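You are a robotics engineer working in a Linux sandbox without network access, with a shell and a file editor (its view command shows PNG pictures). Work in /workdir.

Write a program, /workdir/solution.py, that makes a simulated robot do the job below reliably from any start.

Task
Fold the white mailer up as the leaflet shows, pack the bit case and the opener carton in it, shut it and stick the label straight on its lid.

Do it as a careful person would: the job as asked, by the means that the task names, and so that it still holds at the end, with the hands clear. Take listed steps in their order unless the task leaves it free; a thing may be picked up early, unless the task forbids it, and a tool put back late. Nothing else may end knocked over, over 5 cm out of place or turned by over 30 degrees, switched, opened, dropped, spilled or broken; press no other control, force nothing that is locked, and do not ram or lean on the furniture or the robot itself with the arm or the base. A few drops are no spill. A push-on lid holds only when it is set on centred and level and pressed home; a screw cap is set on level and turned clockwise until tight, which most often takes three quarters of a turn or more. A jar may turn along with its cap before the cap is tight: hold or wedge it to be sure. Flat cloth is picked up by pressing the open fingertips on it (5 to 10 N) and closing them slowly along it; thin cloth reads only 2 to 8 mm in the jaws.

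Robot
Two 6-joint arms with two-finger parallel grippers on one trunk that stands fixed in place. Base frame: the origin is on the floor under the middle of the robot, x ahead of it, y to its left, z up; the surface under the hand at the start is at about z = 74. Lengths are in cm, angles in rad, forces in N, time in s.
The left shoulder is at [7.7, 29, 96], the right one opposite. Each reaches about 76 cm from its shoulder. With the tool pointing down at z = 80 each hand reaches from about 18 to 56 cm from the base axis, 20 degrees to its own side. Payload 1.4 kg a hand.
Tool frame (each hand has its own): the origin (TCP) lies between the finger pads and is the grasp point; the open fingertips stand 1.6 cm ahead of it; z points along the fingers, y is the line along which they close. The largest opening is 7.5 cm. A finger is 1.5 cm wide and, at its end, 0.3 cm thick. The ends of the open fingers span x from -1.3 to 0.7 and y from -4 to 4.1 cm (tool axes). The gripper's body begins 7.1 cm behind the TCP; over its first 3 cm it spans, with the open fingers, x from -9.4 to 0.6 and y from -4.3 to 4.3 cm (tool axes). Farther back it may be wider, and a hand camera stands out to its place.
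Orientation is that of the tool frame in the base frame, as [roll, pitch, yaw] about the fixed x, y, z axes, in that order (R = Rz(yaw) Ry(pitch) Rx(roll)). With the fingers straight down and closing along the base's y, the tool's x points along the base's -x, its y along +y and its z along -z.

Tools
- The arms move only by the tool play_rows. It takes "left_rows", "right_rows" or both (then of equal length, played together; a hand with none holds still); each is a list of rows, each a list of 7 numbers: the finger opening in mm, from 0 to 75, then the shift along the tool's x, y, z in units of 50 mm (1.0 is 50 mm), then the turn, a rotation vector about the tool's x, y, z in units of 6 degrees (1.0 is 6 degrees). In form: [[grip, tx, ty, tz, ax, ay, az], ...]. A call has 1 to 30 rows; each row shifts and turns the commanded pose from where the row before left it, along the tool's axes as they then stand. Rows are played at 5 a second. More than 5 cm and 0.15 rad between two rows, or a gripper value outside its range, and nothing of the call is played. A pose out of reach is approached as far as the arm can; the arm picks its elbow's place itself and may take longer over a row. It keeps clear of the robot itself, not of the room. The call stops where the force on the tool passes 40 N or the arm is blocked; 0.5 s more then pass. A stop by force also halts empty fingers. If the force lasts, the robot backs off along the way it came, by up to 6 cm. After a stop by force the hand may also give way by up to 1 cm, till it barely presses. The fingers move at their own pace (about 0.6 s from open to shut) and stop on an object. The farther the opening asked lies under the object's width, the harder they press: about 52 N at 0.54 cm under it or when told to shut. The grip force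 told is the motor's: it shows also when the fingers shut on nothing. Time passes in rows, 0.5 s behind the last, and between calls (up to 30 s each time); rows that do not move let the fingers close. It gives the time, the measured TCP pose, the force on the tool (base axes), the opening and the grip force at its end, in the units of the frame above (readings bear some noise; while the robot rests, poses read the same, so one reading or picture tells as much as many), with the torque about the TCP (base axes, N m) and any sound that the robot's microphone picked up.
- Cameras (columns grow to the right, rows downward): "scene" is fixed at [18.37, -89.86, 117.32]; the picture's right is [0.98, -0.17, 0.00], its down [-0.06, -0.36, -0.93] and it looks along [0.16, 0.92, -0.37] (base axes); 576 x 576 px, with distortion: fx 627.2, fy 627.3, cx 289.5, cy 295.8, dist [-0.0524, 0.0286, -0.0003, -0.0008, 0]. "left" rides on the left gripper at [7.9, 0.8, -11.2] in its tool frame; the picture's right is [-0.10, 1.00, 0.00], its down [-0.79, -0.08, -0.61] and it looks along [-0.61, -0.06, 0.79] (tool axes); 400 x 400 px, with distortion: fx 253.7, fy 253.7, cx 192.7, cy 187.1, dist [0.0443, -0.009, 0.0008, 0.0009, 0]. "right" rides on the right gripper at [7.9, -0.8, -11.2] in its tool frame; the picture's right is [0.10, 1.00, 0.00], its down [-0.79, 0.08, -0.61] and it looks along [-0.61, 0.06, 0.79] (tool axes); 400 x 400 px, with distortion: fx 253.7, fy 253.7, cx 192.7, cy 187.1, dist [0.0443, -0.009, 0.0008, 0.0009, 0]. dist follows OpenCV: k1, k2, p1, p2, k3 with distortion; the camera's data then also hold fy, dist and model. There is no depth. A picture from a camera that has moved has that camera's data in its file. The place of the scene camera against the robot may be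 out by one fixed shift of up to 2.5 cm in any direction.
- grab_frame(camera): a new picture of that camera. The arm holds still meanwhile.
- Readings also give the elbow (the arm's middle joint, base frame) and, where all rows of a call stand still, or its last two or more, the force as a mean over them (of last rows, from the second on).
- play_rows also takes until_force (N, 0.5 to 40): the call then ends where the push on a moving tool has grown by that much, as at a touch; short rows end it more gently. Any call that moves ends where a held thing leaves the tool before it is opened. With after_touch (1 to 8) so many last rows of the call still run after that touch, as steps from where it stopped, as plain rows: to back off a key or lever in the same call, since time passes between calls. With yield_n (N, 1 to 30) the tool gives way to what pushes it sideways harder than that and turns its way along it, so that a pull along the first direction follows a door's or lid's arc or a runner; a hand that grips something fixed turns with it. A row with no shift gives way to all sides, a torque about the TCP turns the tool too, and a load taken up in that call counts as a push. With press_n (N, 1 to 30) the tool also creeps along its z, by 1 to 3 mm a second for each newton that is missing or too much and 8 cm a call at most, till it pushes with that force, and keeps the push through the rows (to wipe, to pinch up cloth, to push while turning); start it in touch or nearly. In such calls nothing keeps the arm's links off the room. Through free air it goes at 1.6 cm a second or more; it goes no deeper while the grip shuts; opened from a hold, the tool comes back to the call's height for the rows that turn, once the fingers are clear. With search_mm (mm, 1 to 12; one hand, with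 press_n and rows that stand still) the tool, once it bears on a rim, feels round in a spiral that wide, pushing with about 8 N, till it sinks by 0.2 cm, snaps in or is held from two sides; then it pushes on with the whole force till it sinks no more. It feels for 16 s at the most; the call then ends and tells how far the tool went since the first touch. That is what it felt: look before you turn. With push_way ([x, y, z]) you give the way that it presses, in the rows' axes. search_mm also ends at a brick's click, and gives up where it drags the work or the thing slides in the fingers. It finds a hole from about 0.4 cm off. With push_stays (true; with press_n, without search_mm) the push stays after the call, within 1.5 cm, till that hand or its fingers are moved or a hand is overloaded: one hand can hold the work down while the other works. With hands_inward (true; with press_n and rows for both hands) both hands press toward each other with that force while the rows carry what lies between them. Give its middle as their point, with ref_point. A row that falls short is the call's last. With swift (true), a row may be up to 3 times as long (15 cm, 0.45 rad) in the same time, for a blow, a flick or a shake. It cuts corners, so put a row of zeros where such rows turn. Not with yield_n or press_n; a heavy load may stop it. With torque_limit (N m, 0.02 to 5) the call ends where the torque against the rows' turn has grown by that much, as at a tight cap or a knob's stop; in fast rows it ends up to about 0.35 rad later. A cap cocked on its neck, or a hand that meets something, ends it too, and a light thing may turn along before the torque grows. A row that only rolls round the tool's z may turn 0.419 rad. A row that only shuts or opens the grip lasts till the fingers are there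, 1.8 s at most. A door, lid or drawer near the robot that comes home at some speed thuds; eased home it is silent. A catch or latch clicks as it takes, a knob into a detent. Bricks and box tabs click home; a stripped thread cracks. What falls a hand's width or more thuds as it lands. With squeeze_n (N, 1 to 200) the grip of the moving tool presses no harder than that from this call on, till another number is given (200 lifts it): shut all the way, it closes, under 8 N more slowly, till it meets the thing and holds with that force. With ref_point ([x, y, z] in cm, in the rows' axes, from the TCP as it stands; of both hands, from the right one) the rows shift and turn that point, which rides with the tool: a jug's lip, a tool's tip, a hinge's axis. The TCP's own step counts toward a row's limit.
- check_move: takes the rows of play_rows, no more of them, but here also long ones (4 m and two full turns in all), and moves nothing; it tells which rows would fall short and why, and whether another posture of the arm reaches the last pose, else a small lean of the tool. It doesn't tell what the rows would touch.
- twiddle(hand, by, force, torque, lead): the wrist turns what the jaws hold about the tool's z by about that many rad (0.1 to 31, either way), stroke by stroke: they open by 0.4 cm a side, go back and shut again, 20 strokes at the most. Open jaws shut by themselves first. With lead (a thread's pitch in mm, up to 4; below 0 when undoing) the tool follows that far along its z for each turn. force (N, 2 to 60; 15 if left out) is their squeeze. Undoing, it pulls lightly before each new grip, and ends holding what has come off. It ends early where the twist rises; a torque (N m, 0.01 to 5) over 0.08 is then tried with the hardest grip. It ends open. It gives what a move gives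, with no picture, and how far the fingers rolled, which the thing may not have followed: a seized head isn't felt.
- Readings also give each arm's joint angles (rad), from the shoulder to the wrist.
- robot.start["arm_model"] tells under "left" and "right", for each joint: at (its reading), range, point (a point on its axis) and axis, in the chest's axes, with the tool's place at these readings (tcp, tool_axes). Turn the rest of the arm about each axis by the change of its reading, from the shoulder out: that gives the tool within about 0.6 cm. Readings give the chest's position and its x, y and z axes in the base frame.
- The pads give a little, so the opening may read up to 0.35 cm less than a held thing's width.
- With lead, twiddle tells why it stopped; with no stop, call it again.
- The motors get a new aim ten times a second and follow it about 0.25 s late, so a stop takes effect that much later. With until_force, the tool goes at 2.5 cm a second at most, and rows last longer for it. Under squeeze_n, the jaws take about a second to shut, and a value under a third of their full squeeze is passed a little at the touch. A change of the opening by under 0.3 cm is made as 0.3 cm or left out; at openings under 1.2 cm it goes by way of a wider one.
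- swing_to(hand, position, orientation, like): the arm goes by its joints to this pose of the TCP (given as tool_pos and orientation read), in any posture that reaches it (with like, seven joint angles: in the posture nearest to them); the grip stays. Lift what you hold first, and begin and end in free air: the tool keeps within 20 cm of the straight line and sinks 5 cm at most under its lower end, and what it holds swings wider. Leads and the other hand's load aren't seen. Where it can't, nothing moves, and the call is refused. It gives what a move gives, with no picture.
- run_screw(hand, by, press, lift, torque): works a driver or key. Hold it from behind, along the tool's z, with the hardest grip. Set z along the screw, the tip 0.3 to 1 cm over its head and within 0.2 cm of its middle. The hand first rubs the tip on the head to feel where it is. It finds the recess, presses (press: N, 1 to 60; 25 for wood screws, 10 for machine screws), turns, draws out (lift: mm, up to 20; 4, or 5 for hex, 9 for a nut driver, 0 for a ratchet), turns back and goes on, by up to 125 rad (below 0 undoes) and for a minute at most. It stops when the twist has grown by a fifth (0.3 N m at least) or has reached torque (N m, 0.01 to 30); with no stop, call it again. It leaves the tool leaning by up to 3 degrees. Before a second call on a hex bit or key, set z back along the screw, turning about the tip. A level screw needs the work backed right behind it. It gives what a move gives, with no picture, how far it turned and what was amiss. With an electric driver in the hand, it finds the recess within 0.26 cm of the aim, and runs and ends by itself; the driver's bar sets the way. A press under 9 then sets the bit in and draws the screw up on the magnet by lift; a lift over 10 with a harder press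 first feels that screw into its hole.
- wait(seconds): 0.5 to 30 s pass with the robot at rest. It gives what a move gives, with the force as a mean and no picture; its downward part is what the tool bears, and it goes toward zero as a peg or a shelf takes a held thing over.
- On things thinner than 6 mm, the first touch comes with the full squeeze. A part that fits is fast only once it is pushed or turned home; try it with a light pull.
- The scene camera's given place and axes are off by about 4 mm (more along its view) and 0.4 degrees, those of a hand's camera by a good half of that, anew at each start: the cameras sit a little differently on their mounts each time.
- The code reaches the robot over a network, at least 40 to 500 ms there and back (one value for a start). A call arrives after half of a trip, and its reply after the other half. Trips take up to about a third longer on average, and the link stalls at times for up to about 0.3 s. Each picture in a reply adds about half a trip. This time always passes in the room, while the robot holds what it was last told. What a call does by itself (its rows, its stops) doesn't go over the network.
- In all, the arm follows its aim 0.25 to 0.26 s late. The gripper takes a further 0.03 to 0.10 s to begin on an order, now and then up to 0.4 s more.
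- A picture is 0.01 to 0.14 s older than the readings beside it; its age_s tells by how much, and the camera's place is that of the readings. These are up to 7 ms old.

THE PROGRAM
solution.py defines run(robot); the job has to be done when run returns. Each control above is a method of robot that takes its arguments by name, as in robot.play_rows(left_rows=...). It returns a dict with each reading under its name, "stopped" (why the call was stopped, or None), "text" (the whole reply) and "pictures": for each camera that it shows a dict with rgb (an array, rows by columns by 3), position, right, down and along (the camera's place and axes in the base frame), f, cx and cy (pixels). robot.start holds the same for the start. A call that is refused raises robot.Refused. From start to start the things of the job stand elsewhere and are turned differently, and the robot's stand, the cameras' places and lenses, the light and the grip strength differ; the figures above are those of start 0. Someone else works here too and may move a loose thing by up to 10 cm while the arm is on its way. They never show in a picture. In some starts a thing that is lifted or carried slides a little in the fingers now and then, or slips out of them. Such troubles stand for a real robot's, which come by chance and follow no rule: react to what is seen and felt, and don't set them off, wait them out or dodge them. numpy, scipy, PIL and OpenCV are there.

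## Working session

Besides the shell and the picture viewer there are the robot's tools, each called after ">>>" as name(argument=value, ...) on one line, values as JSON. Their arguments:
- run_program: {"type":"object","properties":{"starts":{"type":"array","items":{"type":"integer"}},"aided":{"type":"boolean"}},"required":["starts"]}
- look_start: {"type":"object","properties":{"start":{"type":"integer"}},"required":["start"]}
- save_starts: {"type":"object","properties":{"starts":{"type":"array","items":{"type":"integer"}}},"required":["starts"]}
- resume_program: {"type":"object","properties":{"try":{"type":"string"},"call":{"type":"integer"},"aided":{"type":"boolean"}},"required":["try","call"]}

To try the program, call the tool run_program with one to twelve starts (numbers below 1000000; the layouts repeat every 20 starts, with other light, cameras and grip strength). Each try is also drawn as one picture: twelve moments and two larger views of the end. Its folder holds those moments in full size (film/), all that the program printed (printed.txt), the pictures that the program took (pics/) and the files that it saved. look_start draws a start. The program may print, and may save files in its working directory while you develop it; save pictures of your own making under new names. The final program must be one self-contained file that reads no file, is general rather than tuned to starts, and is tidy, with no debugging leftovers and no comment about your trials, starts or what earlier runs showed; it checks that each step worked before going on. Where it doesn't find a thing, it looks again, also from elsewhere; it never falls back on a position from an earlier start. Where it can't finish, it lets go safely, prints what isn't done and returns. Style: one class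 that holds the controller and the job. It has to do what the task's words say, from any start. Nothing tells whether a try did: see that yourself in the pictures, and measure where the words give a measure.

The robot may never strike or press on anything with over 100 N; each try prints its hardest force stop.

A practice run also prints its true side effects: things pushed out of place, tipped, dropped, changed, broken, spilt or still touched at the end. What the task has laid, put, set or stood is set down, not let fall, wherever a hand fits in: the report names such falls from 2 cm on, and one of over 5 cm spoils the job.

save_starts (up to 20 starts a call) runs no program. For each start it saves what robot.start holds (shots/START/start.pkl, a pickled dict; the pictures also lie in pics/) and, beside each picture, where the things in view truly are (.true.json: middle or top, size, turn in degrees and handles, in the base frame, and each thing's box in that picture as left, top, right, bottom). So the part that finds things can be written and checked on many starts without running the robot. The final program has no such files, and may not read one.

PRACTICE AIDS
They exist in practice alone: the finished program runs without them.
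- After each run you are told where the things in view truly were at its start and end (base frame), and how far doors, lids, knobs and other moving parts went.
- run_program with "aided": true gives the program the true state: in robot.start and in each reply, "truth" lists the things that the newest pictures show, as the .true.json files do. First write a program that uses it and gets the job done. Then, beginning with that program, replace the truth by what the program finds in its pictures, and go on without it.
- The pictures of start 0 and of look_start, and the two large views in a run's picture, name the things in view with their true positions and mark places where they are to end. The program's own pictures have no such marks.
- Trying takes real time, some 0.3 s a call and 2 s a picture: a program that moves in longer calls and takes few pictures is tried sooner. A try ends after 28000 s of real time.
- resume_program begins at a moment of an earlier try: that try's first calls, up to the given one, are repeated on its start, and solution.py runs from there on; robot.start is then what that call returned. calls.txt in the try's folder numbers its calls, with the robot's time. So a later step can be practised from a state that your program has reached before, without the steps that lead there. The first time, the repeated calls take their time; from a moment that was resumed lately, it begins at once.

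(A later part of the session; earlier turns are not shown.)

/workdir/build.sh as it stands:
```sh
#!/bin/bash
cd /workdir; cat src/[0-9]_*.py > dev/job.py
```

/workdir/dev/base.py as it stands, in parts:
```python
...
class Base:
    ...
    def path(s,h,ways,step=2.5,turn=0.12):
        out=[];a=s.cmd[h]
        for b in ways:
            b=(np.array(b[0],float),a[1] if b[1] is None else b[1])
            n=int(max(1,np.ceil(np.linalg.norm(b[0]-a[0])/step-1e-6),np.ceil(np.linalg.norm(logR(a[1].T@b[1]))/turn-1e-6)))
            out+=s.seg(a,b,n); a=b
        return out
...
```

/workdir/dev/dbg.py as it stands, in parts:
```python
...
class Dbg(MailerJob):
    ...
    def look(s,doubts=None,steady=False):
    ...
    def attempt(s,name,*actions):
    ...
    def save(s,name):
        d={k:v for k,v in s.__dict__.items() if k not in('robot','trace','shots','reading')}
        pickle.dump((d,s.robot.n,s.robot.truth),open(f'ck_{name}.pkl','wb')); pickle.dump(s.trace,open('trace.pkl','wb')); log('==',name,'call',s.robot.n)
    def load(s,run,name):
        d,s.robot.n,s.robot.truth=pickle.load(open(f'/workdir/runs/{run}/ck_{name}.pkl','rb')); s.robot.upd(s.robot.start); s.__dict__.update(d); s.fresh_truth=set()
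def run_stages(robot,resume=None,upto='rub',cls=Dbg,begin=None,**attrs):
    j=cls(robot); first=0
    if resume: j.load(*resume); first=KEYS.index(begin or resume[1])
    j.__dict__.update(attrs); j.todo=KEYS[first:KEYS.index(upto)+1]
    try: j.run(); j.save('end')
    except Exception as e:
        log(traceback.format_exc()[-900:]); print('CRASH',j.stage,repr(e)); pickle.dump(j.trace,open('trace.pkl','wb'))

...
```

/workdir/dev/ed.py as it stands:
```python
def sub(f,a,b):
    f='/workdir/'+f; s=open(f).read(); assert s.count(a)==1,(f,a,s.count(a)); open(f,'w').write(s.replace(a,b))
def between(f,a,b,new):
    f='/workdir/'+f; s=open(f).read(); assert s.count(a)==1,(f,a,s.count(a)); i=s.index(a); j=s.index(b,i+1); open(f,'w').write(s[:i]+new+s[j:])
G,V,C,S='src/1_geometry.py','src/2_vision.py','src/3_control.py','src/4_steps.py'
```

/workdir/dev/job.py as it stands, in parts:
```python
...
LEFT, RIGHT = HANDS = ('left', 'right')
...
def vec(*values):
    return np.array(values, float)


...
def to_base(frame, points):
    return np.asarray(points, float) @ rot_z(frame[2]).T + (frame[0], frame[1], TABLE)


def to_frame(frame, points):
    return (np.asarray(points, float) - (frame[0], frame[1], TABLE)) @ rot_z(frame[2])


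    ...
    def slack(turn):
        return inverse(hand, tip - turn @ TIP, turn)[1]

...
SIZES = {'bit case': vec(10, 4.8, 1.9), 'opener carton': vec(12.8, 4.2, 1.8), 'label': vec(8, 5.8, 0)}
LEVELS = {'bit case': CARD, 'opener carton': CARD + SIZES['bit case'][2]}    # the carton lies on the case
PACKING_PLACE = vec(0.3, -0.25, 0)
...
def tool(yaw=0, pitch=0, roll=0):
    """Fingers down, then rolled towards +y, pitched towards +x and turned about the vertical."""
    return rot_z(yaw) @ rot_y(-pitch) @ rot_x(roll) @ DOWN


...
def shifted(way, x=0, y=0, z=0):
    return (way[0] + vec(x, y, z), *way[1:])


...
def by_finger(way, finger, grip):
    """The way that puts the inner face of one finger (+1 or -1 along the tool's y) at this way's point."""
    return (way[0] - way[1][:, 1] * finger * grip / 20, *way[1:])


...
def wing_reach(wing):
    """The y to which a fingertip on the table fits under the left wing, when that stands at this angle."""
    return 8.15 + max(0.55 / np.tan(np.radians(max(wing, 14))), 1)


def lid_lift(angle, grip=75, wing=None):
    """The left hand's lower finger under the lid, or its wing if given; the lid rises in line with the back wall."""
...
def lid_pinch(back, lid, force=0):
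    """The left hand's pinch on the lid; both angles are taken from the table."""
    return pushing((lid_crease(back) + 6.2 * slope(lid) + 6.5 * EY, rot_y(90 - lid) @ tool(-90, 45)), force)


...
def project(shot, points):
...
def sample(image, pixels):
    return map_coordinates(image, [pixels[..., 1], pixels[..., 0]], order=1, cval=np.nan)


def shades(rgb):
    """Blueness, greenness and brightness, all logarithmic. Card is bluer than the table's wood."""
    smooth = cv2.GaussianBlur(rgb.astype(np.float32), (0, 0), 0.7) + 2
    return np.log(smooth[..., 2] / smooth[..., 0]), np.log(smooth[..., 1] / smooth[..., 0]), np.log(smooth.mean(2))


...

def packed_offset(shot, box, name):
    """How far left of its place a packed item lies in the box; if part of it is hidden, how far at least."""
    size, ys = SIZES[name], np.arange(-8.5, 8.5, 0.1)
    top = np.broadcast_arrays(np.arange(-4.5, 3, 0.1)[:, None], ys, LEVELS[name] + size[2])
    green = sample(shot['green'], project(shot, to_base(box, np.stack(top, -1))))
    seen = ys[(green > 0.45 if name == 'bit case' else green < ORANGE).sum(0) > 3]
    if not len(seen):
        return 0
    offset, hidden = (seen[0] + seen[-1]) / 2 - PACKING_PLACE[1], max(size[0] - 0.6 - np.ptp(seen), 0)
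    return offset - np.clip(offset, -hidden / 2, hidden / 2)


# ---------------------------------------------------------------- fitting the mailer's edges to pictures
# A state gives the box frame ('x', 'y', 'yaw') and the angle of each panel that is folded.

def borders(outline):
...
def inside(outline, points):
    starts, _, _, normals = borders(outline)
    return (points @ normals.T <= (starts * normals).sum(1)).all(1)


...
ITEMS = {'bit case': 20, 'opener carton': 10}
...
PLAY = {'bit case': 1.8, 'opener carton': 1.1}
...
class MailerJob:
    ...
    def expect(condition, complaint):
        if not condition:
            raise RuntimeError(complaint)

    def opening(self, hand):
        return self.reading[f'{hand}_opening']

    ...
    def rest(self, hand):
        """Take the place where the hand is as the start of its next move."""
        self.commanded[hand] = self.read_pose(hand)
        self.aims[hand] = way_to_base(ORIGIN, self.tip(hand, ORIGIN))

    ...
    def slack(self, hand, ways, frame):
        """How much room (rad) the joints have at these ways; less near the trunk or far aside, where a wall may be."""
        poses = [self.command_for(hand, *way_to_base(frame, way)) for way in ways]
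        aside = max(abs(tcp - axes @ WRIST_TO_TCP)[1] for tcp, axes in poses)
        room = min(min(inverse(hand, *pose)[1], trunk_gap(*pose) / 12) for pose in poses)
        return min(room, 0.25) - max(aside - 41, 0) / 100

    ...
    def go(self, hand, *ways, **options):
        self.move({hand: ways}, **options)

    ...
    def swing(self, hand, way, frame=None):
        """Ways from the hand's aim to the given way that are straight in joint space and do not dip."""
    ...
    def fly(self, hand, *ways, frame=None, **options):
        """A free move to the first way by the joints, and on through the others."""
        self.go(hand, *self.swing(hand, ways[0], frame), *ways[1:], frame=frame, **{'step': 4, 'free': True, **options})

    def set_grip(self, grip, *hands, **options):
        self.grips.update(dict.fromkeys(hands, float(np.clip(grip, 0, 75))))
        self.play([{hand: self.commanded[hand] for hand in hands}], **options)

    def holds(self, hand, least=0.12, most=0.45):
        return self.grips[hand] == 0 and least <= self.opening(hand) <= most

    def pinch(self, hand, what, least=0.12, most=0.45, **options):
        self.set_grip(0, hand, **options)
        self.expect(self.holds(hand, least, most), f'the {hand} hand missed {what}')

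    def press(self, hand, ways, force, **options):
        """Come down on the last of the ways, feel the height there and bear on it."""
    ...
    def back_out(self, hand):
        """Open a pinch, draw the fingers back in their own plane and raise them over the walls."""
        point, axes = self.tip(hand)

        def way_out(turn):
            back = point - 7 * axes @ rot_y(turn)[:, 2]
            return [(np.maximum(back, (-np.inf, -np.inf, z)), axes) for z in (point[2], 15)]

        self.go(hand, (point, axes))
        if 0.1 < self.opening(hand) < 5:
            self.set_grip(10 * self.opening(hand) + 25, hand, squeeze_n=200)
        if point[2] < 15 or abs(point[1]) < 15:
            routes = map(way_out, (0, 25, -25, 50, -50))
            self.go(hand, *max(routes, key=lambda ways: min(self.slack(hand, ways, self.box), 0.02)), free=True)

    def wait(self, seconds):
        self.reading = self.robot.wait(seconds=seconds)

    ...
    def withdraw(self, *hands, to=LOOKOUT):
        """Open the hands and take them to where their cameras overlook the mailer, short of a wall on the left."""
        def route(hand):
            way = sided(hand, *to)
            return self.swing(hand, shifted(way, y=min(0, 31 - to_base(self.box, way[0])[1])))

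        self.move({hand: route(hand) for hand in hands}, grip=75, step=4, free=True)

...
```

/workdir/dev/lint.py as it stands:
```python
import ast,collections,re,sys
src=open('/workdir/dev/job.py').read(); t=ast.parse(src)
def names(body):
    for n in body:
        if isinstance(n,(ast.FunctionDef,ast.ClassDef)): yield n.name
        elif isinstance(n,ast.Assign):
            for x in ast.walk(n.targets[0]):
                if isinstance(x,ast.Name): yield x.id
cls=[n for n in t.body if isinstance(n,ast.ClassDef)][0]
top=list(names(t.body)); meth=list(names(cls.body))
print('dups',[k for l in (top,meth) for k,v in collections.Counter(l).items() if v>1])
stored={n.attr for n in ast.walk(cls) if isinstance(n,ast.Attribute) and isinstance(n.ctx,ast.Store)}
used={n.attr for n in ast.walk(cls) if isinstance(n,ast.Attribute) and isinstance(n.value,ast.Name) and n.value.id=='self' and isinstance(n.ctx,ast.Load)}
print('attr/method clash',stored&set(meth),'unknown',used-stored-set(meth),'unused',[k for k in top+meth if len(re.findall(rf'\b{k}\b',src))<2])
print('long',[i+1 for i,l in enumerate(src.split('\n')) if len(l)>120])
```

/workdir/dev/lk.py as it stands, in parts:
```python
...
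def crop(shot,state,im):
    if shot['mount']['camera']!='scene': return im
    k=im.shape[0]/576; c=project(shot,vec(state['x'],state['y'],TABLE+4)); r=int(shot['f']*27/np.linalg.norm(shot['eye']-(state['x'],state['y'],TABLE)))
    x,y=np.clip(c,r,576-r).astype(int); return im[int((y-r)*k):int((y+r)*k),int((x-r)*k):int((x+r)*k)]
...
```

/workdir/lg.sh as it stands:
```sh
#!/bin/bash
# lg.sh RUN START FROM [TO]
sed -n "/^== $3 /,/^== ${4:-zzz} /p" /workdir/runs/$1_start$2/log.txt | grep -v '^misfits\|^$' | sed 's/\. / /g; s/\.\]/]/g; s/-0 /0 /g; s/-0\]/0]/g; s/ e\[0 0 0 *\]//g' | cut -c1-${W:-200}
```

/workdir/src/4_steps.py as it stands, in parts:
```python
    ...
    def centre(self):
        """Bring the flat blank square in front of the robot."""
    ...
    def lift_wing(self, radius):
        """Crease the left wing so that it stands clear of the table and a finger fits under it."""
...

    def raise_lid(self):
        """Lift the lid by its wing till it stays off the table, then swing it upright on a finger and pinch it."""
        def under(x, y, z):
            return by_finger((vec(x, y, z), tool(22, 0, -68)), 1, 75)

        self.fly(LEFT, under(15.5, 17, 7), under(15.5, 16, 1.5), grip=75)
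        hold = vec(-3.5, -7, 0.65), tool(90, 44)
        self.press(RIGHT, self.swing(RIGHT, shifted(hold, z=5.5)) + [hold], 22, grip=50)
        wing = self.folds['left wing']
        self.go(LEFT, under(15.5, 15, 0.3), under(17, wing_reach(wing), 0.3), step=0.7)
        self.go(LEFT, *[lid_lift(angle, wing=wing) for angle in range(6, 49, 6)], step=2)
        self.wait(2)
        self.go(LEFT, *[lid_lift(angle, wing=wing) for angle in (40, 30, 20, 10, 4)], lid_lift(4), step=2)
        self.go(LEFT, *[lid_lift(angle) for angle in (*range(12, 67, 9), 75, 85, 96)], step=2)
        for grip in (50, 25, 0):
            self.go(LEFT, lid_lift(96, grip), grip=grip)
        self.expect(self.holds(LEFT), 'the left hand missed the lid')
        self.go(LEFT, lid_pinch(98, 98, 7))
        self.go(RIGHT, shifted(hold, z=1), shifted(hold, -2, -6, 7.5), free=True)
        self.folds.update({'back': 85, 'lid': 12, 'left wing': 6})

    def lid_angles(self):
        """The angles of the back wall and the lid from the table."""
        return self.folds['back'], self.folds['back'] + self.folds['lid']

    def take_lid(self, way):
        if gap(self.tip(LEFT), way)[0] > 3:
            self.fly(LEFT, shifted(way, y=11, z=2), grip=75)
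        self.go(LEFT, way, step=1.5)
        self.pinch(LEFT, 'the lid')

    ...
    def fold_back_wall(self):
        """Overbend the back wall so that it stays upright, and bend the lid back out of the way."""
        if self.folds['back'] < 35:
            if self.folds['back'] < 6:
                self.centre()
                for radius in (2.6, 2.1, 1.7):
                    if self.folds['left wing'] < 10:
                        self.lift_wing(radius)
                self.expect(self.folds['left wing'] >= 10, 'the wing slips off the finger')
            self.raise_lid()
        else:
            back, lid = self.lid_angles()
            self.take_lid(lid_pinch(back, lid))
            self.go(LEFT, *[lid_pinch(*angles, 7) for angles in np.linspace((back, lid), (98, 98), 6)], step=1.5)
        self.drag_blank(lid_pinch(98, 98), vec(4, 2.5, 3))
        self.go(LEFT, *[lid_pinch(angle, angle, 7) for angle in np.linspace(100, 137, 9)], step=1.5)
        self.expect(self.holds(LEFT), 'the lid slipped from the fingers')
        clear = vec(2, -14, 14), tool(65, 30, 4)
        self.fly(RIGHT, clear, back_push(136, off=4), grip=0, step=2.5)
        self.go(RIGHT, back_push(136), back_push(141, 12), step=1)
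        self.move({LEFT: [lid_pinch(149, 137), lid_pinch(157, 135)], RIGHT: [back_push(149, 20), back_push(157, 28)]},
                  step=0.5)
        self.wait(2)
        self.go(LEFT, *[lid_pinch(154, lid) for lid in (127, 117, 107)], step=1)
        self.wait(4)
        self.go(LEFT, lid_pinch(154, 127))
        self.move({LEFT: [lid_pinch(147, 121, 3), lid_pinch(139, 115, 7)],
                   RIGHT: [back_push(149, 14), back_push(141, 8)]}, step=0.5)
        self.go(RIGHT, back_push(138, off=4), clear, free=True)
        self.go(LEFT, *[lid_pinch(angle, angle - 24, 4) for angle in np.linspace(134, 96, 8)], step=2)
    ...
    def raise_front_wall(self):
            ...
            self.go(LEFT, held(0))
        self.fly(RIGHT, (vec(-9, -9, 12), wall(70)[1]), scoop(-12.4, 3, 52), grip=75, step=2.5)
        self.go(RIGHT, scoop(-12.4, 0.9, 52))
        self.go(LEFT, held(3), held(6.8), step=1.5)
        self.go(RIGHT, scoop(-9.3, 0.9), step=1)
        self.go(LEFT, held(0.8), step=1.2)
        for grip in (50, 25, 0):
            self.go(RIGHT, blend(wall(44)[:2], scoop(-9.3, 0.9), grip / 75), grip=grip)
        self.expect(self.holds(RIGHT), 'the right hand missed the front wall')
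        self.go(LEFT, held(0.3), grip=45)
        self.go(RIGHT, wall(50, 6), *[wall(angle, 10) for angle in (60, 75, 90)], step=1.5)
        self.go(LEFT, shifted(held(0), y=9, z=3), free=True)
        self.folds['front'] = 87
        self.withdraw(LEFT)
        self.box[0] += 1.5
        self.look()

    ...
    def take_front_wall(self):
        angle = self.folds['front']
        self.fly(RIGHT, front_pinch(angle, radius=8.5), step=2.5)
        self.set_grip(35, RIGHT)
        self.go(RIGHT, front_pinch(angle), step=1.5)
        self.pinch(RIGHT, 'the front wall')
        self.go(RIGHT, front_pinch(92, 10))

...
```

```bash
cd /workdir && cat > tmp/reach_lid.py <<'E'
import sys; sys.path.insert(0,'/workdir/dev')
from job import *
import pickle
np.set_printoptions(suppress=True,precision=2,linewidth=200)
class R: 
    start=pickle.load(open('shots/0/start.pkl','rb'))
j=MailerJob(R)
for x in (27.5,28.3,30,33,36,39):
    box=vec(x,0,0)
    print(x,'pinch',[round(j.slack(LEFT,[lid_pinch(a,a),shifted(lid_pinch(a,a),y=11,z=2)],box),2) for a in range(30,100,8)])
    print(x,'lift ',[round(j.slack(LEFT,[lid_lift(a),shifted(lid_lift(a),y=9)],box),2) for a in range(14,100,8)])
E
python3 tmp/reach_lid.py
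```

```text
27.5 pinch [np.float64(-2.28), np.float64(-1.01), np.float64(-0.42), np.float64(-0.15), np.float64(0.07), 0.25, 0.25, 0.25, 0.25]
27.5 lift  [0.25, np.float64(0.21), np.float64(0.15), np.float64(0.17), 0.25, 0.25, 0.25, 0.25, 0.25, 0.25, 0.25]
28.3 pinch [np.float64(-2.64), np.float64(-1.31), np.float64(-0.5), np.float64(-0.18), np.float64(0.04), np.float64(0.24), 0.25, 0.25, 0.25]
28.3 lift  [0.25, np.float64(0.21), np.float64(0.16), np.float64(0.17), np.float64(0.25), 0.25, 0.25, 0.25, 0.25, 0.25, 0.25]
30 pinch [np.float64(-3.45), np.float64(-1.99), np.float64(-0.68), np.float64(-0.28), np.float64(-0.02), np.float64(0.2), 0.25, 0.25, 0.25]
30 lift  [0.25, np.float64(0.21), np.float64(0.16), np.float64(0.17), np.float64(0.25), 0.25, 0.25, 0.25, 0.25, 0.25, 0.25]
33 pinch [np.float64(-5.04), np.float64(-3.37), np.float64(-1.81), np.float64(-0.58), np.float64(-0.15), np.float64(0.12), 0.25, 0.25, 0.25]
33 lift  [0.25, np.float64(0.22), np.float64(0.16), np.float64(0.17), np.float64(0.25), 0.25, 0.25, 0.25, 0.25, 0.25, 0.25]
36 pinch [np.float64(-6.84), np.float64(-4.95), np.float64(-3.15), np.float64(-1.52), np.float64(-0.43), np.float64(0.0), 0.25, 0.25, 0.25]
36 lift  [0.25, np.float64(0.22), np.float64(0.16), np.float64(0.17), np.float64(0.25), np.float64(0.15), np.float64(0.16), 0.25, 0.25, 0.25, 0.25]
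39 pinch [np.float64(-8.85), np.float64(-6.76), np.float64(-4.71), np.float64(-2.81), np.float64(-1.22), np.float64(-0.18), np.float64(0.17), 0.25, 0.25]
39 lift  [0.25, np.float64(0.22), np.float64(0.16), np.float64(0.17), np.float64(0.22), np.float64(0.02), np.float64(0.04), np.float64(0.19), 0.25, 0.25, 0.25]
```

```bash
cd /workdir && cat > tmp/inside_pics.py <<'E'
import sys,glob,pickle; sys.path.insert(0,'/workdir/dev')
from job import *
from PIL import Image,ImageDraw
fs=sorted(glob.glob(f'runs/{sys.argv[1]}_start*/inside_*.pkl'))
tiles=[]
for f in fs:
    d=pickle.load(open(f,'rb')); s=d['shots'][-1]
    c=project(s,to_base(d['box'],vec(-1,0,3))).astype(int)
    im=Image.fromarray(s['rgb']).crop((c[0]-105,c[1]-70,c[0]+105,c[1]+70)).resize((315,210),Image.LANCZOS)
    t=d['true']['bit case']; ImageDraw.Draw(im).text((2,2),f"{f[14:17]} {f[-7:-4]} case x{t[0]:.1f} y{t[1]:.1f} lid{d['folds']['lid']:.0f}",fill=(255,255,0)); tiles.append(im)
W=5; H=-(-len(tiles)//W); out=Image.new('RGB',(W*315,H*210))
for i,t in enumerate(tiles): out.paste(t,(i%W*315,i//W*210))
out.save('tmp/inside.png'); print(to_frame(d['box'],s['eye']))
E
python3 tmp/inside_pics.py 148
```

```text
[-15.7963179    0.61543281  33.71852992]
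```

View /workdir/tmp/inside.png

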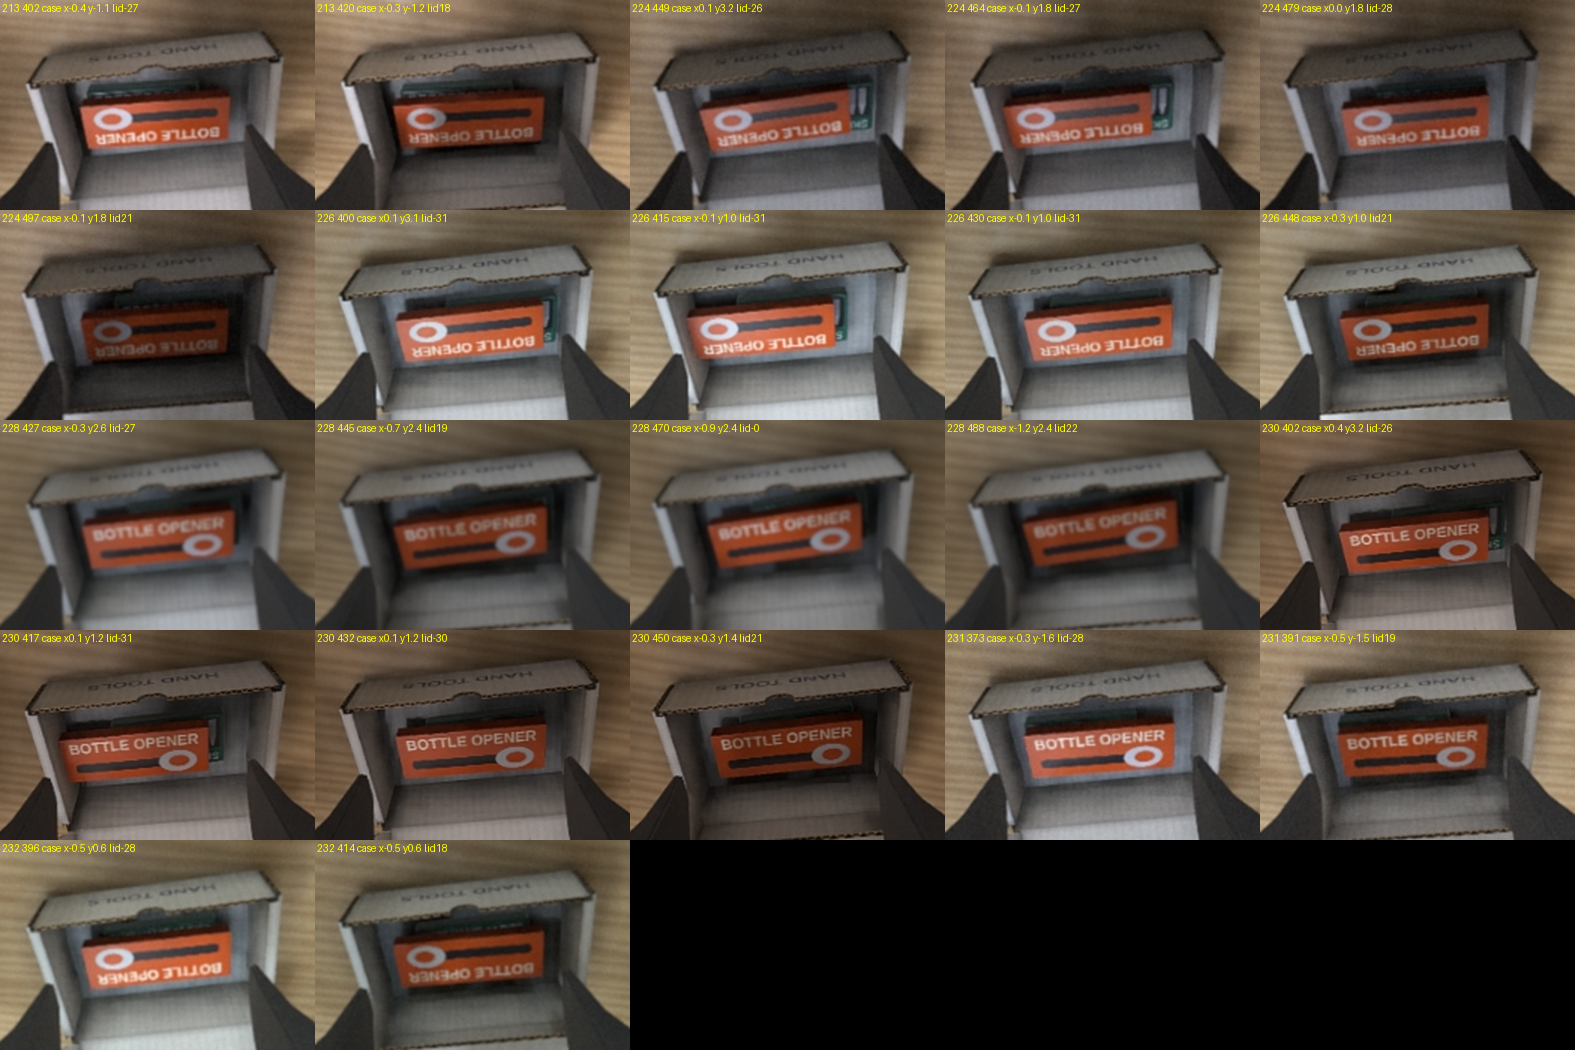

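```bash
cd /workdir && cat > tmp/inside_maps.py <<'E'
import sys,glob,pickle; sys.path.insert(0,'/workdir/dev')
from job import *
from PIL import Image,ImageDraw
def full(s,d):
    hue,s['green'],s['light']=shades(s['rgb']); hues=d['hues'][s['mount']['camera']]; s['hue']=hue-np.median(hues)
    table=(np.abs(s['hue'])<0.12)&(s['light']>np.log(35))
    for sh,u in (('green',-0.2),('light',np.log(110))): s[sh]-=np.median(s[sh][table]) if table.sum()>500 else u
    return s
if __name__=='__main__':
    fs=sorted(glob.glob(f'runs/{sys.argv[1]}_start*/inside_*.pkl'))
    tiles=[]
    for f in fs:
        d=pickle.load(open(f,'rb')); s=full(d['shots'][-1],d)
        ys=np.arange(-9,9,0.1); xs=np.arange(-5.5,3.5,0.1)
        P=to_base(d['box'],np.stack(np.broadcast_arrays(xs[:,None],ys,2.16),-1)); px=project(s,P)
        g=sample(s['green'],px); l=sample(s['light'],px)
        a=np.clip((g-0.1)/0.5,0,1)*255; b=np.clip((l+2.2)/2.2,0,1)*255
        im=Image.fromarray(np.hstack([a,b]).astype(np.uint8)).convert('RGB'); t=d['true']['bit case']; D=ImageDraw.Draw(im)
        for e in (-5,5):
            u=(t[1]-0.25+e+9)*10
            for o in (0,180): D.line((u+o,0,u+o,8),fill=(255,0,0))
        D.text((2,78),f"{f[14:17]} {f[-7:-4]}",fill=(255,255,0)); tiles.append(im)
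    W=4; H=-(-len(tiles)//W); out=Image.new('RGB',(W*370,H*96),(0,0,90))
    for i,t in enumerate(tiles): out.paste(t,(i%W*370,i//W*96))
    out.save('tmp/inside.png')
E
python3 tmp/inside_maps.py 148
```

```text
(no output)
```

View /workdir/tmp/inside.png

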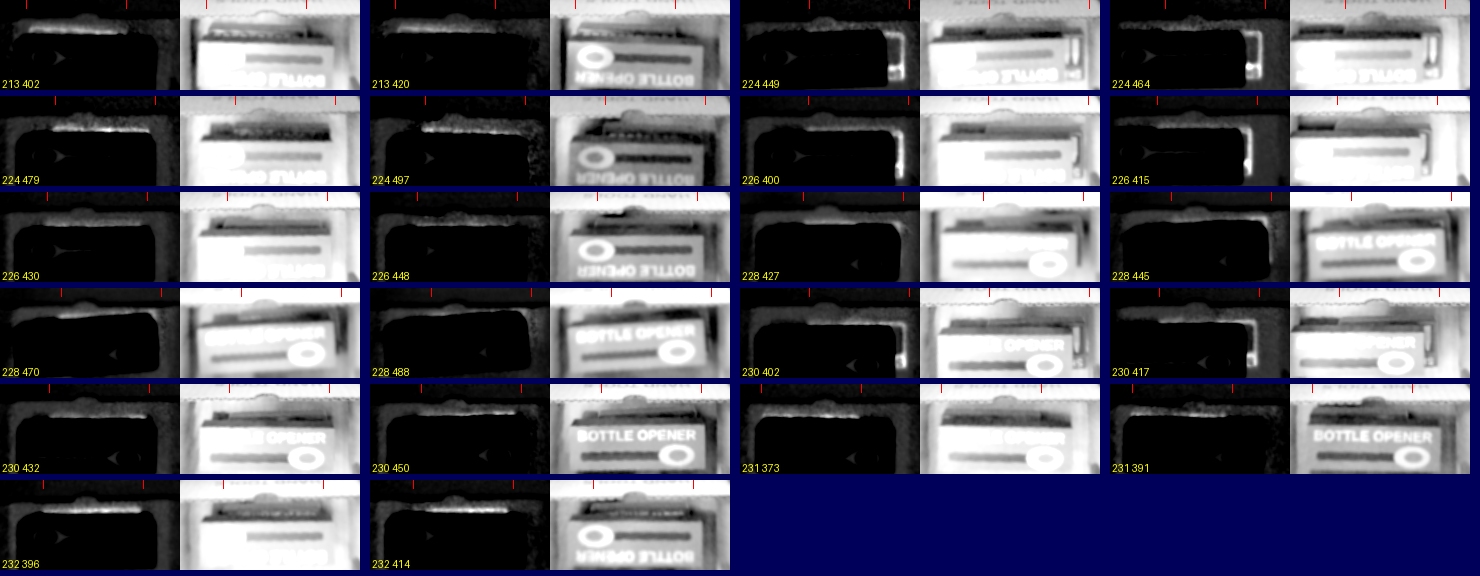

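```bash
cd /workdir && cat > tmp/inside_fit.py <<'E'
import sys,glob,pickle; sys.path.insert(0,'/workdir/dev'); sys.path.insert(0,'/workdir/tmp')
from job import *
from inside_maps import full
np.set_printoptions(suppress=True,precision=1,linewidth=220)
D=[]
for f in sorted(sum((glob.glob(f'runs/{r}_start*/inside_*.pkl') for r in sys.argv[1:]),[])):
    d=pickle.load(open(f,'rb')); D.append((f[14:17]+' '+f[-7:-4],full(d['shots'][-1],d),d))
def fit(shot,box,name,k=5,top=1,cap=None):
    size=SIZES[name]; ys=np.arange(-8.5,8.5,0.1)
    P=np.broadcast_arrays(np.arange(-4.5,3,0.1)[:,None],ys,LEVELS[name]+size[2])
    g=np.nan_to_num(sample(shot['green'],project(shot,to_base(box,np.stack(P,-1)))))
    if name!='bit case': g=-g
    g=cv2.blur(g,(k,top)).max(0)
    if cap: g=np.minimum(g,np.percentile(g,cap))
    n=round(size[0]*10); sc=np.convolve(g,np.ones(n)/n,'valid'); i=sc.argmax()
    out=np.r_[g[:i],g[i+n:]].mean()
    return ys[i]+(n-1)/20-PACKING_PLACE[1], sc[i]-out
for k,top,cap in ((5,1,None),(5,1,70),(9,1,70),(5,3,70),(5,5,70),(1,1,70),(1,3,None),(9,3,60),(5,3,None)):
    for name in ITEMS:
        r=np.array([(*fit(s,d['box'],name,k,top,cap),d['true'][name][1]) for _,s,d in D]); e=r[:,0]-r[:,2]
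        print(k,top,cap,name[0],e,'sd %.2f'%e.std(),'min contrast %.2f'%r[:,1].min())
E
python3 tmp/inside_fit.py 148
```

```text
5 1 None b [-0.1 -0.1 -0.2 -0.1 -0.5 -0.4 -0.2 -0.2 -0.4 -0.6  0.  -0.1 -0.4 -0.3 -0.1  0.  -0.3 -0.6 -0.2 -0.5 -0.2 -0.1] sd 0.17 min contrast 0.05
5 1 None o [-0.3 -0.3 -0.4 -0.1 -0.5 -0.4 -0.4 -0.1 -0.4 -0.4 -0.  -0.1 -0.1 -0.2 -0.2 -0.1 -0.1 -0.2 -0.3 -0.4 -0.2 -0.4] sd 0.14 min contrast 0.70
5 1 70 b [-0.1 -0.1 -0.2 -0.1 -0.5 -0.4 -0.2 -0.2 -0.4 -0.6  0.  -0.1 -0.4 -0.4 -0.1  0.  -0.3 -0.6 -0.2 -0.5 -0.2 -0.1] sd 0.18 min contrast 0.03
5 1 70 o [-0.3 -0.3 -0.4 -0.1 -0.5 -0.4 -0.4 -0.1 -0.4 -0.4 -0.  -0.1 -0.1 -0.2 -0.2 -0.1 -0.1 -0.2 -0.3 -0.4 -0.2 -0.4] sd 0.14 min contrast 0.67
9 1 70 b [-0.1 -0.2 -0.1 -0.  -0.4 -0.4 -0.1 -0.1 -0.4 -0.7  0.  -0.1 -0.4 -0.4  0.   0.1 -0.3 -0.6 -0.2 -0.6 -0.2 -0.1] sd 0.21 min contrast 0.03
9 1 70 o [-0.2 -0.3 -0.4 -0.1 -0.4 -0.4 -0.4 -0.1 -0.4 -0.3 -0.1 -0.2 -0.2 -0.2 -0.2 -0.1 -0.1 -0.2 -0.3 -0.4 -0.2 -0.4] sd 0.12 min contrast 0.67
5 3 70 b [-0.1 -0.1 -0.1 -0.1 -0.5 -0.4 -0.2 -0.2 -0.4 -0.6  0.  -0.  -0.4 -3.7 -0.1  0.  -0.4 -0.6 -0.2 -0.6 -0.2 -0.1] sd 0.74 min contrast 0.02
5 3 70 o [-0.3 -0.3 -0.4 -0.1 -0.5 -0.4 -0.4 -0.1 -0.4 -0.4 -0.  -0.1 -0.1 -0.2 -0.2 -0.1 -0.1 -0.2 -0.3 -0.4 -0.2 -0.4] sd 0.14 min contrast 0.66
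5 5 70 b [-0.1 -0.2 -0.1 -0.1 -0.4 -0.4 -0.2 -0.1 -0.4 -0.6  0.  -0.  -0.4 -4.7 -0.1  0.  -0.4 -0.6 -0.2 -0.7 -0.2 -0.1] sd 0.95 min contrast 0.03
5 5 70 o [-0.3 -0.3 -0.4 -0.1 -0.5 -0.4 -0.4 -0.1 -0.4 -0.4 -0.  -0.1 -0.1 -0.2 -0.2 -0.1 -0.1 -0.2 -0.3 -0.4 -0.2 -0.4] sd 0.14 min contrast 0.64
1 1 70 b [-0.  -0.1 -0.2 -0.3 -0.5 -0.5 -0.2 -0.2 -0.5 -0.6  0.  -0.  -0.4 -0.3 -0.1  0.  -0.3 -0.6 -0.2 -0.4 -0.2 -0.1] sd 0.19 min contrast 0.03
1 1 70 o [-0.3 -0.4 -0.4 -0.1 -0.5 -0.4 -0.4 -0.1 -0.4 -0.4 -0.  -0.1 -0.1 -0.2 -0.2 -0.1 -0.1 -0.2 -0.3 -0.4 -0.2 -0.4] sd 0.14 min contrast 0.68
1 3 None b [-0.  -0.1 -0.1 -0.2 -0.5 -0.4 -0.2 -0.2 -0.5 -0.6  0.  -0.  -0.4 -0.2 -0.1  0.  -0.4 -0.6 -0.2 -0.4 -0.2 -0.1] sd 0.19 min contrast 0.03
1 3 None o [-0.3 -0.4 -0.4 -0.1 -0.5 -0.4 -0.4 -0.1 -0.4 -0.4 -0.  -0.1 -0.1 -0.2 -0.2 -0.1 -0.1 -0.2 -0.3 -0.4 -0.2 -0.4] sd 0.14 min contrast 0.69
9 3 60 b [-0.1 -0.2 -0.1 -0.1 -0.4 -0.4 -0.1 -0.1 -0.4 -0.7  0.  -0.1 -0.4 -3.7  0.   0.1 -0.3 -0.6 -0.2 -0.6 -0.1 -0.1] sd 0.75 min contrast 0.02
9 3 60 o [-0.2 -0.3 -0.4 -0.1 -0.4 -0.4 -0.4 -0.1 -0.4 -0.3 -0.1 -0.2 -0.2 -0.2 -0.2 -0.1 -0.1 -0.2 -0.2 -0.4 -0.2 -0.4] sd 0.11 min contrast 0.65
5 3 None b [-0.1 -0.1 -0.1 -0.1 -0.5 -0.4 -0.2 -0.2 -0.4 -0.6  0.  -0.  -0.4 -0.2 -0.1  0.  -0.4 -0.6 -0.2 -0.6 -0.2 -0.1] sd 0.19 min contrast 0.03
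5 3 None o [-0.3 -0.3 -0.4 -0.1 -0.5 -0.4 -0.4 -0.1 -0.4 -0.4 -0.  -0.1 -0.1 -0.2 -0.2 -0.1 -0.1 -0.2 -0.3 -0.4 -0.2 -0.4] sd 0.14 min contrast 0.68
```

```bash
cd /workdir && ./lg.sh 148 214 clear square | tail -22 | cut -c1-200 && cat > tmp/e27a.py <<'E'
import sys; sys.path.insert(0,'/workdir/dev')
from ed import *
between(V,'def packed_offset','\n\n# ---------------------------------------------------------------- fitting','''def packed_offset(shot, box, name):
    """How far left of its place a packed item lies: where a bar of its length best covers its colour; 0 if hidden."""
    size, ys = SIZES[name], np.arange(-8.5, 8.5, 0.1)
    top = np.broadcast_arrays(np.arange(-4.5, 3, 0.1)[:, None], ys, LEVELS[name] + size[2])
    green = np.nan_to_num(sample(shot['green'], project(shot, to_base(box, np.stack(top, -1)))))
    colour, count = cv2.blur(green if name == 'bit case' else -green, (5, 1)).max(0), round(10 * size[0])
    first = np.convolve(colour, np.ones(count), 'valid').argmax()
    bar = np.arange(first, first + count)
    return ys[bar].mean() - PACKING_PLACE[1] if colour[bar].mean() > np.delete(colour, bar).mean() + 0.035 else 0
''')
sub(S,'''        for name in ITEMS:
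            if abs(offsets[name]) > PLAY[name] - 0.3:''','''        for name in 2 * list(ITEMS):
            if abs(offsets[name]) > PLAY[name] - 0.3:''')
between(S,'    def raise_lid(self):','        self.go(LEFT, lid_pinch(98, 98, 7))','''    def raise_lid(self):
        """Swing the lid upright on a finger and pinch it; a flat lid is first lifted by its wing, so that it gapes."""
        def under(x, y, z):
            return by_finger((vec(x, y, z), tool(22, 0, -68)), 1, 75)

        first, wing = max(np.mean(self.lid_angles()) - 15, 12), self.folds['left wing']
        approach = [shifted(lid_lift(first), y=11, z=2)] if first > 12 else [under(15.5, 17, 7), under(15.5, 16, 1.5)]
        self.fly(LEFT, *approach, grip=75)
        hold = vec(-3.5, -7, 0.65), tool(90, 44)
        self.press(RIGHT, self.swing(RIGHT, shifted(hold, z=5.5)) + [hold], 22, grip=50)
        if first == 12:
            self.go(LEFT, under(15.5, 15, 0.3), under(17, wing_reach(wing), 0.3), step=0.7)
            self.go(LEFT, *[lid_lift(angle, wing=wing) for angle in range(6, 49, 6)], step=2)
            self.wait(2)
            self.go(LEFT, *[lid_lift(angle, wing=wing) for angle in (40, 30, 20, 10, 4)], lid_lift(4), step=2)
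        self.go(LEFT, *[lid_lift(angle) for angle in (*np.arange(first, 67, 9), 75, 85, 96)], step=2)
        for grip in (50, 25, 0):
            self.go(LEFT, lid_lift(96, grip), grip=grip)
        self.pinch(LEFT, 'the lid')
''')
between(S,"        if self.folds['back'] < 35:","            self.take_lid(lid_pinch(back, lid))",'''        back, lid = self.lid_angles()
        if back < 6:
            self.centre()
            for radius in (2.6, 2.1, 1.7):
                if self.folds['left wing'] < 10:
                    self.lift_wing(radius)
            self.expect(self.folds['left wing'] >= 10, 'the wing slips off the finger')
        if self.slack(LEFT, [lid_pinch(back, lid)], self.box) < 0.1:
            self.raise_lid()
        else:
''')
sub(S,"        self.expect(self.holds(RIGHT), 'the right hand missed the front wall')\n","        self.pinch(RIGHT, 'the front wall')\n")
sub(C,'''        if 0.1 < self.opening(hand) < 5:
            self.set_grip(10 * self.opening(hand) + 25, hand, squeeze_n=200)
''','''        pinching = 0.1 < self.opening(hand) < 5
        self.set_grip(10 * self.opening(hand) + 25 * pinching, hand, squeeze_n=200)
''')
E
python3 tmp/e27a.py && ./build.sh && python3 dev/lint.py; cat >> tmp/reach_lid.py <<'E'
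for x in (26,28.3,33,39):
    print(x,[round(float(j.slack(LEFT,[lid_pinch(a,a)],vec(x,0,0))),2) for a in (0,3,6,12,20,30)],[round(float(j.slack(LEFT,[lid_pinch(a,a-28)],vec(x,3,8))),2) for a in (60,70,80,85,90,95,100)])
E
python3 tmp/reach_lid.py | tail -4
```

```text
found bit case [ 28.4  39.2 -43.5] error [-0.35, -0.29] -0.6 pictures 3
26 [36] clear_table:1286 L[-7.1 35.5 21.4] e[0.1 0.2 -0.2] F[2 0 -2] o7.52 
28 [40] clear_table:1286 L[3.1 32 12.1] e[0 -0.2 0.2] F[-6 -2 -1] o7.52 
found opener carton [44.4 27.5 78.3] error [-0.19, -0.15] 0.3 pictures 2
30 [43] pick:1242 L[3.1 32.1 12.1] e[0 0 0.1] F[0 0 0] o7.52 
found opener carton [44.4 27.5 78.2] error [-0.17, -0.14] 0.2 pictures 1
32 [49] pick:1244 L[2.4 32.7 3.4] e[0 0.1 0.2] F[-1 0 2] o7.52 
34 [53] pick:1246 L[2.3 32.7 0.7] F[0 0 0] o7.52 
36 [57] pick:1248 L[2.3 32.7 0.6] e[0 0 -0.1] F[0 0 2] o4.12 
37 [58] pick:1250 L[2.2 32.7 3.3] e[-0.1 0 -0.4] F[0 0 -3] o4.12 
38 [62] clear_table:1295 L[3.2 41.5 3.7] F[0 1 0] o3.48  !! stopped in row 12 (left hand): the held thing left the tool; the commanded pose is now the measured one stopped in row 12 (left hand): the h
39 [63] clear_table:1295 
!!!! FAIL make room the opener carton slipped from the fingers ['clear_table:1295']
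41 [65] back_out:1070 L[3.2 41.5 3.6] F[2 2 0] o0.0 
42 [66] back_out:1075 L[1.6 40.7 14.8] e[0 0 -0.2] F[0 0 -1] o0.0 
43 [68] back_out:1070 R[22 -6.5 13.3] F[0 0 0] o7.52 
44 [69] back_out:1075 R[20.9 -7.5 20 ] e[0 0.1 -0.1] F[0 0 -1] o7.52 
45 [72] clear_table:1286 L[-14.4 37.6 11.7] e[0.1 0 0.1] F[4 3 0] o7.44 
found bit case [ 28.3  39.3 -43.2] error [-0.43, -0.2] -0.2 pictures 1
47 [75] clear_table:1286 L[2 41 12] e[-0.2 0.1 0.1] F[-5 -3 -1] o7.44 
found opener carton [48.9 35   1.1] error [-0.04, -0.32] 0.1 pictures 1
== square call 48
dups []
attr/method clash set() unknown set() unused ['__init__']
long []
26 [-6.39, -5.96, -5.5, -4.56, -3.26, -1.66] [-0.26, 0.08, 0.25, 0.25, 0.25, 0.25, 0.25]
28.3 [-7.76, -7.31, -6.83, -5.82, -4.41, -2.64] [-0.46, -0.02, 0.25, 0.25, 0.25, 0.25, 0.25]
33 [-10.93, -10.43, -9.91, -8.78, -7.16, -5.04] [-1.7, -0.4, 0.11, 0.25, 0.25, 0.25, 0.25]
39 [-15.68, -15.15, -14.57, -13.3, -11.41, -8.85] [-4.59, -2.45, -0.61, -0.04, 0.21, 0.25, 0.25]
```

```bash
cd /workdir && python3 - <<'E'
import sys; sys.path.insert(0,'/workdir/dev')
from ed import *
sub(C,"self.set_grip(10 * self.opening(hand) + 25 * pinching, hand, squeeze_n=200)","self.set_grip(10 * self.opening(hand) + 25 if pinching else self.grips[hand], hand, squeeze_n=200)")
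E
./build.sh && python3 dev/lint.py && sed -n 140,150p runs/148_start214/calls.txt && cat > solution.py <<'E'
import sys; sys.path.insert(0,'/workdir/dev')
from dbg import *
class T(Dbg):
    def complete(s,name,step,doubts):
        if name=='fold the back wall':
            s.stage='back'; s.robot.n=145; s.grips={LEFT:0.,RIGHT:50.}; s.folds['left wing']=15
            for h in HANDS: s.rest(h)
            return s.attempt(name,s.let_go,lambda:(s.withdraw(*HANDS),s.look(doubts)),step)
        return super().complete(name,step,doubts)
def run(robot): run_stages(robot,resume=('148_start214','back'),upto='front',cls=T)
E
```

```text
dups []
attr/method clash set() unknown set() unused ['__init__']
long []
140 232.8 s play_rows
141 237.7 s play_rows
142 239.3 s play_rows
143 240.6 s play_rows
144 241.8 s play_rows
145 242.2 s grab_frame
146 243.9 s play_rows
147 245.3 s play_rows
148 247.0 s play_rows
149 249.2 s play_rows
150 251.5 s play_rows
```

>>> resume_program(try="148_start214", call=145, aided=true)

```text
start 214: the program ran to its end; ended at 397 s after 85 calls; force stops 0; side effects: none; picture: runs/149_start214/film.png
truly, at the start (base frame, cm): white mailer middle [27.5, -1.0, 74.1], turned -116.0 degrees; bit case middle [28.3, 39.4, 74.9], turned 137.0 degrees; white mailer inside top [27.8, -1.2, 74.3], turned -116.0 degrees; opener carton middle [44.1, 27.5, 74.9], turned 78.0 degrees; label middle [41.5, -29.1, 81.5], turned -100.0 degrees; white mailer left inner wall middle [36.0, 16.5, 74.1], turned to 0.0 degrees (shut 90.0, open 0.0); white mailer back wall middle [35.2, -4.7, 74.1], turned to -0.0 degrees (shut 90.0, open 0.0); white mailer left wall top middle [34.5, 13.4, 74.1], turned to 0.0 degrees (shut 90.0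, open 0.0); white mailer right back ear middle [30.0, -14.9, 74.1], turned to 0.0 degrees (shut 90.0, open 0.0); white mailer left outer wall middle [33.0, 10.2, 74.1], turned to -0.0 degrees (shut 90.0, open 0.0); white mailer right outer wall middle [22.0, -12.2, 74.1], turned to -0.0 degrees (shut 90.0, open 0.0); white mailer lid middle [42.7, -8.4, 74.1], turned to -0.0 degrees (shut 90.0, open 0.0); white mailer right lid wing middle [38.1, -17.9, 74.1], turned to 0.0 degrees (shut 90.0, open 0.0); white mailer left front ear middle [24.9, 12.9, 74.1], turned to -0.0 degrees (shut 90.0, open 0.0); white mailer right wall top middle [20.5, -15.4, 74.1], turned to 0.0 degrees (shut 90.0, open 0.0); white mailer left back ear middle [40.0, 5.5, 74.1], turned to 0.0 degrees (shut 90.0, open 0.0)
truly, at the end (base frame, cm): white mailer middle [40.5, 4.9, 74.1], turned -81.0 degrees; bit case middle [28.3, 39.4, 74.9], turned 137.0 degrees; white mailer inside top [40.9, 5.0, 74.3], turned -81.0 degrees; opener carton middle [48.5, 35.2, 74.9], turned 1.0 degrees; label middle [41.5, -29.1, 81.5], turned -100.0 degrees; white mailer left lid wing middle [46.0, 16.4, 85.4], turned to 12.3 degrees (shut 90.0, open 0.0); white mailer right lid wing middle [49.7, -4.2, 85.2], turned to 0.0 degrees (shut 90.0, open 0.0); white mailer left inner wall middle [37.5, 24.1, 74.2], turned to -0.0 degrees (shut 90.0, open 0.0); white mailer right inner wall middle [43.5, -14.2, 74.2], turned to 0.1 degrees (shut 90.0, open 0.0); white mailer left wall top middle [38.0, 20.7, 74.2], turned to 0.2 degrees (shut 90.0, open 0.0); white mailer right wall top middle [43.0, -10.8, 74.2], turned to 0.2 degrees (shut 90.0, open 0.0); white mailer left front ear middle [32.2, 14.6,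 77.2], turned to -38.9 degrees (shut 90.0, open 0.0); white mailer right front ear middle [35.5, -6.8, 77.2], turned to -38.9 degrees (shut 90.0, open 0.0); white mailer left outer wall middle [38.5, 17.3, 74.2], turned to 0.0 degrees (shut 90.0, open 0.0); label feeder middle [45.8, -29.8, 77.7], turned -100.0 degrees; white mailer left back ear middle [45.6, 16.8, 77.1], turned to -37.5 degrees (shut 90.0, open 0.0)
truly, parts that move: white mailer left inner wall turns from 90 (shut) to 0 (open) degrees: 0 at the start, 0 to 0 on the way, -0 at the end; white mailer back wall turns from 90 (shut) to 0 (open) degrees: -0 at the start, -0 to 161.3 on the way, 89.1 at the end; white mailer left wall top turns from 90 (shut) to 0 (open) degrees: 0 at the start, 0 to 0.2 on the way, 0.2 at the end; white mailer right back ear turns from 90 (shut) to 0 (open) degrees: 0 at the start, -73 to 0 on the way, -37.4 at the end; white mailer left outer wall turns from 90 (shut) to 0 (open) degrees: -0 at the start, -0 to 0.8 on the way, 0 at the end; white mailer right outer wall turns from 90 (shut) to 0 (open) degrees: -0 at the start, -0.1 to 1 on the way, 0 at the end; white mailer lid turns from 90 (shut) to 0 (open) degrees: -0 at the start, -51.8 to 26.8 on the way, -23.6 at the end; white mailer right lid wing turns from 90 (shut) to 0 (open) degrees: 0 at the start, 0 to 0 on the way, 0 at the end
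```

```bash
cd /workdir && grep -c FAIL runs/149_start214/log.txt; cat > dev/stub_inside.py <<'E'
import sys; sys.path.insert(0,'/workdir/dev')
from dbg import *
SHOVE=[2.6,2.8,-2.8,-2.5,2.2,-2.2,1.7,3,-3,-1.7,2.4,-2.6]
def run(robot):
    k=int(abs(hash(tuple(robot.start['left_tool_pos'])+tuple(robot.start['right_tool_pos']))))%12
    print('shove',SHOVE[k]); run_stages(robot,cls=Inside,shove=SHOVE[k])
E
cp dev/stub_inside.py solution.py
```

```text
0
```

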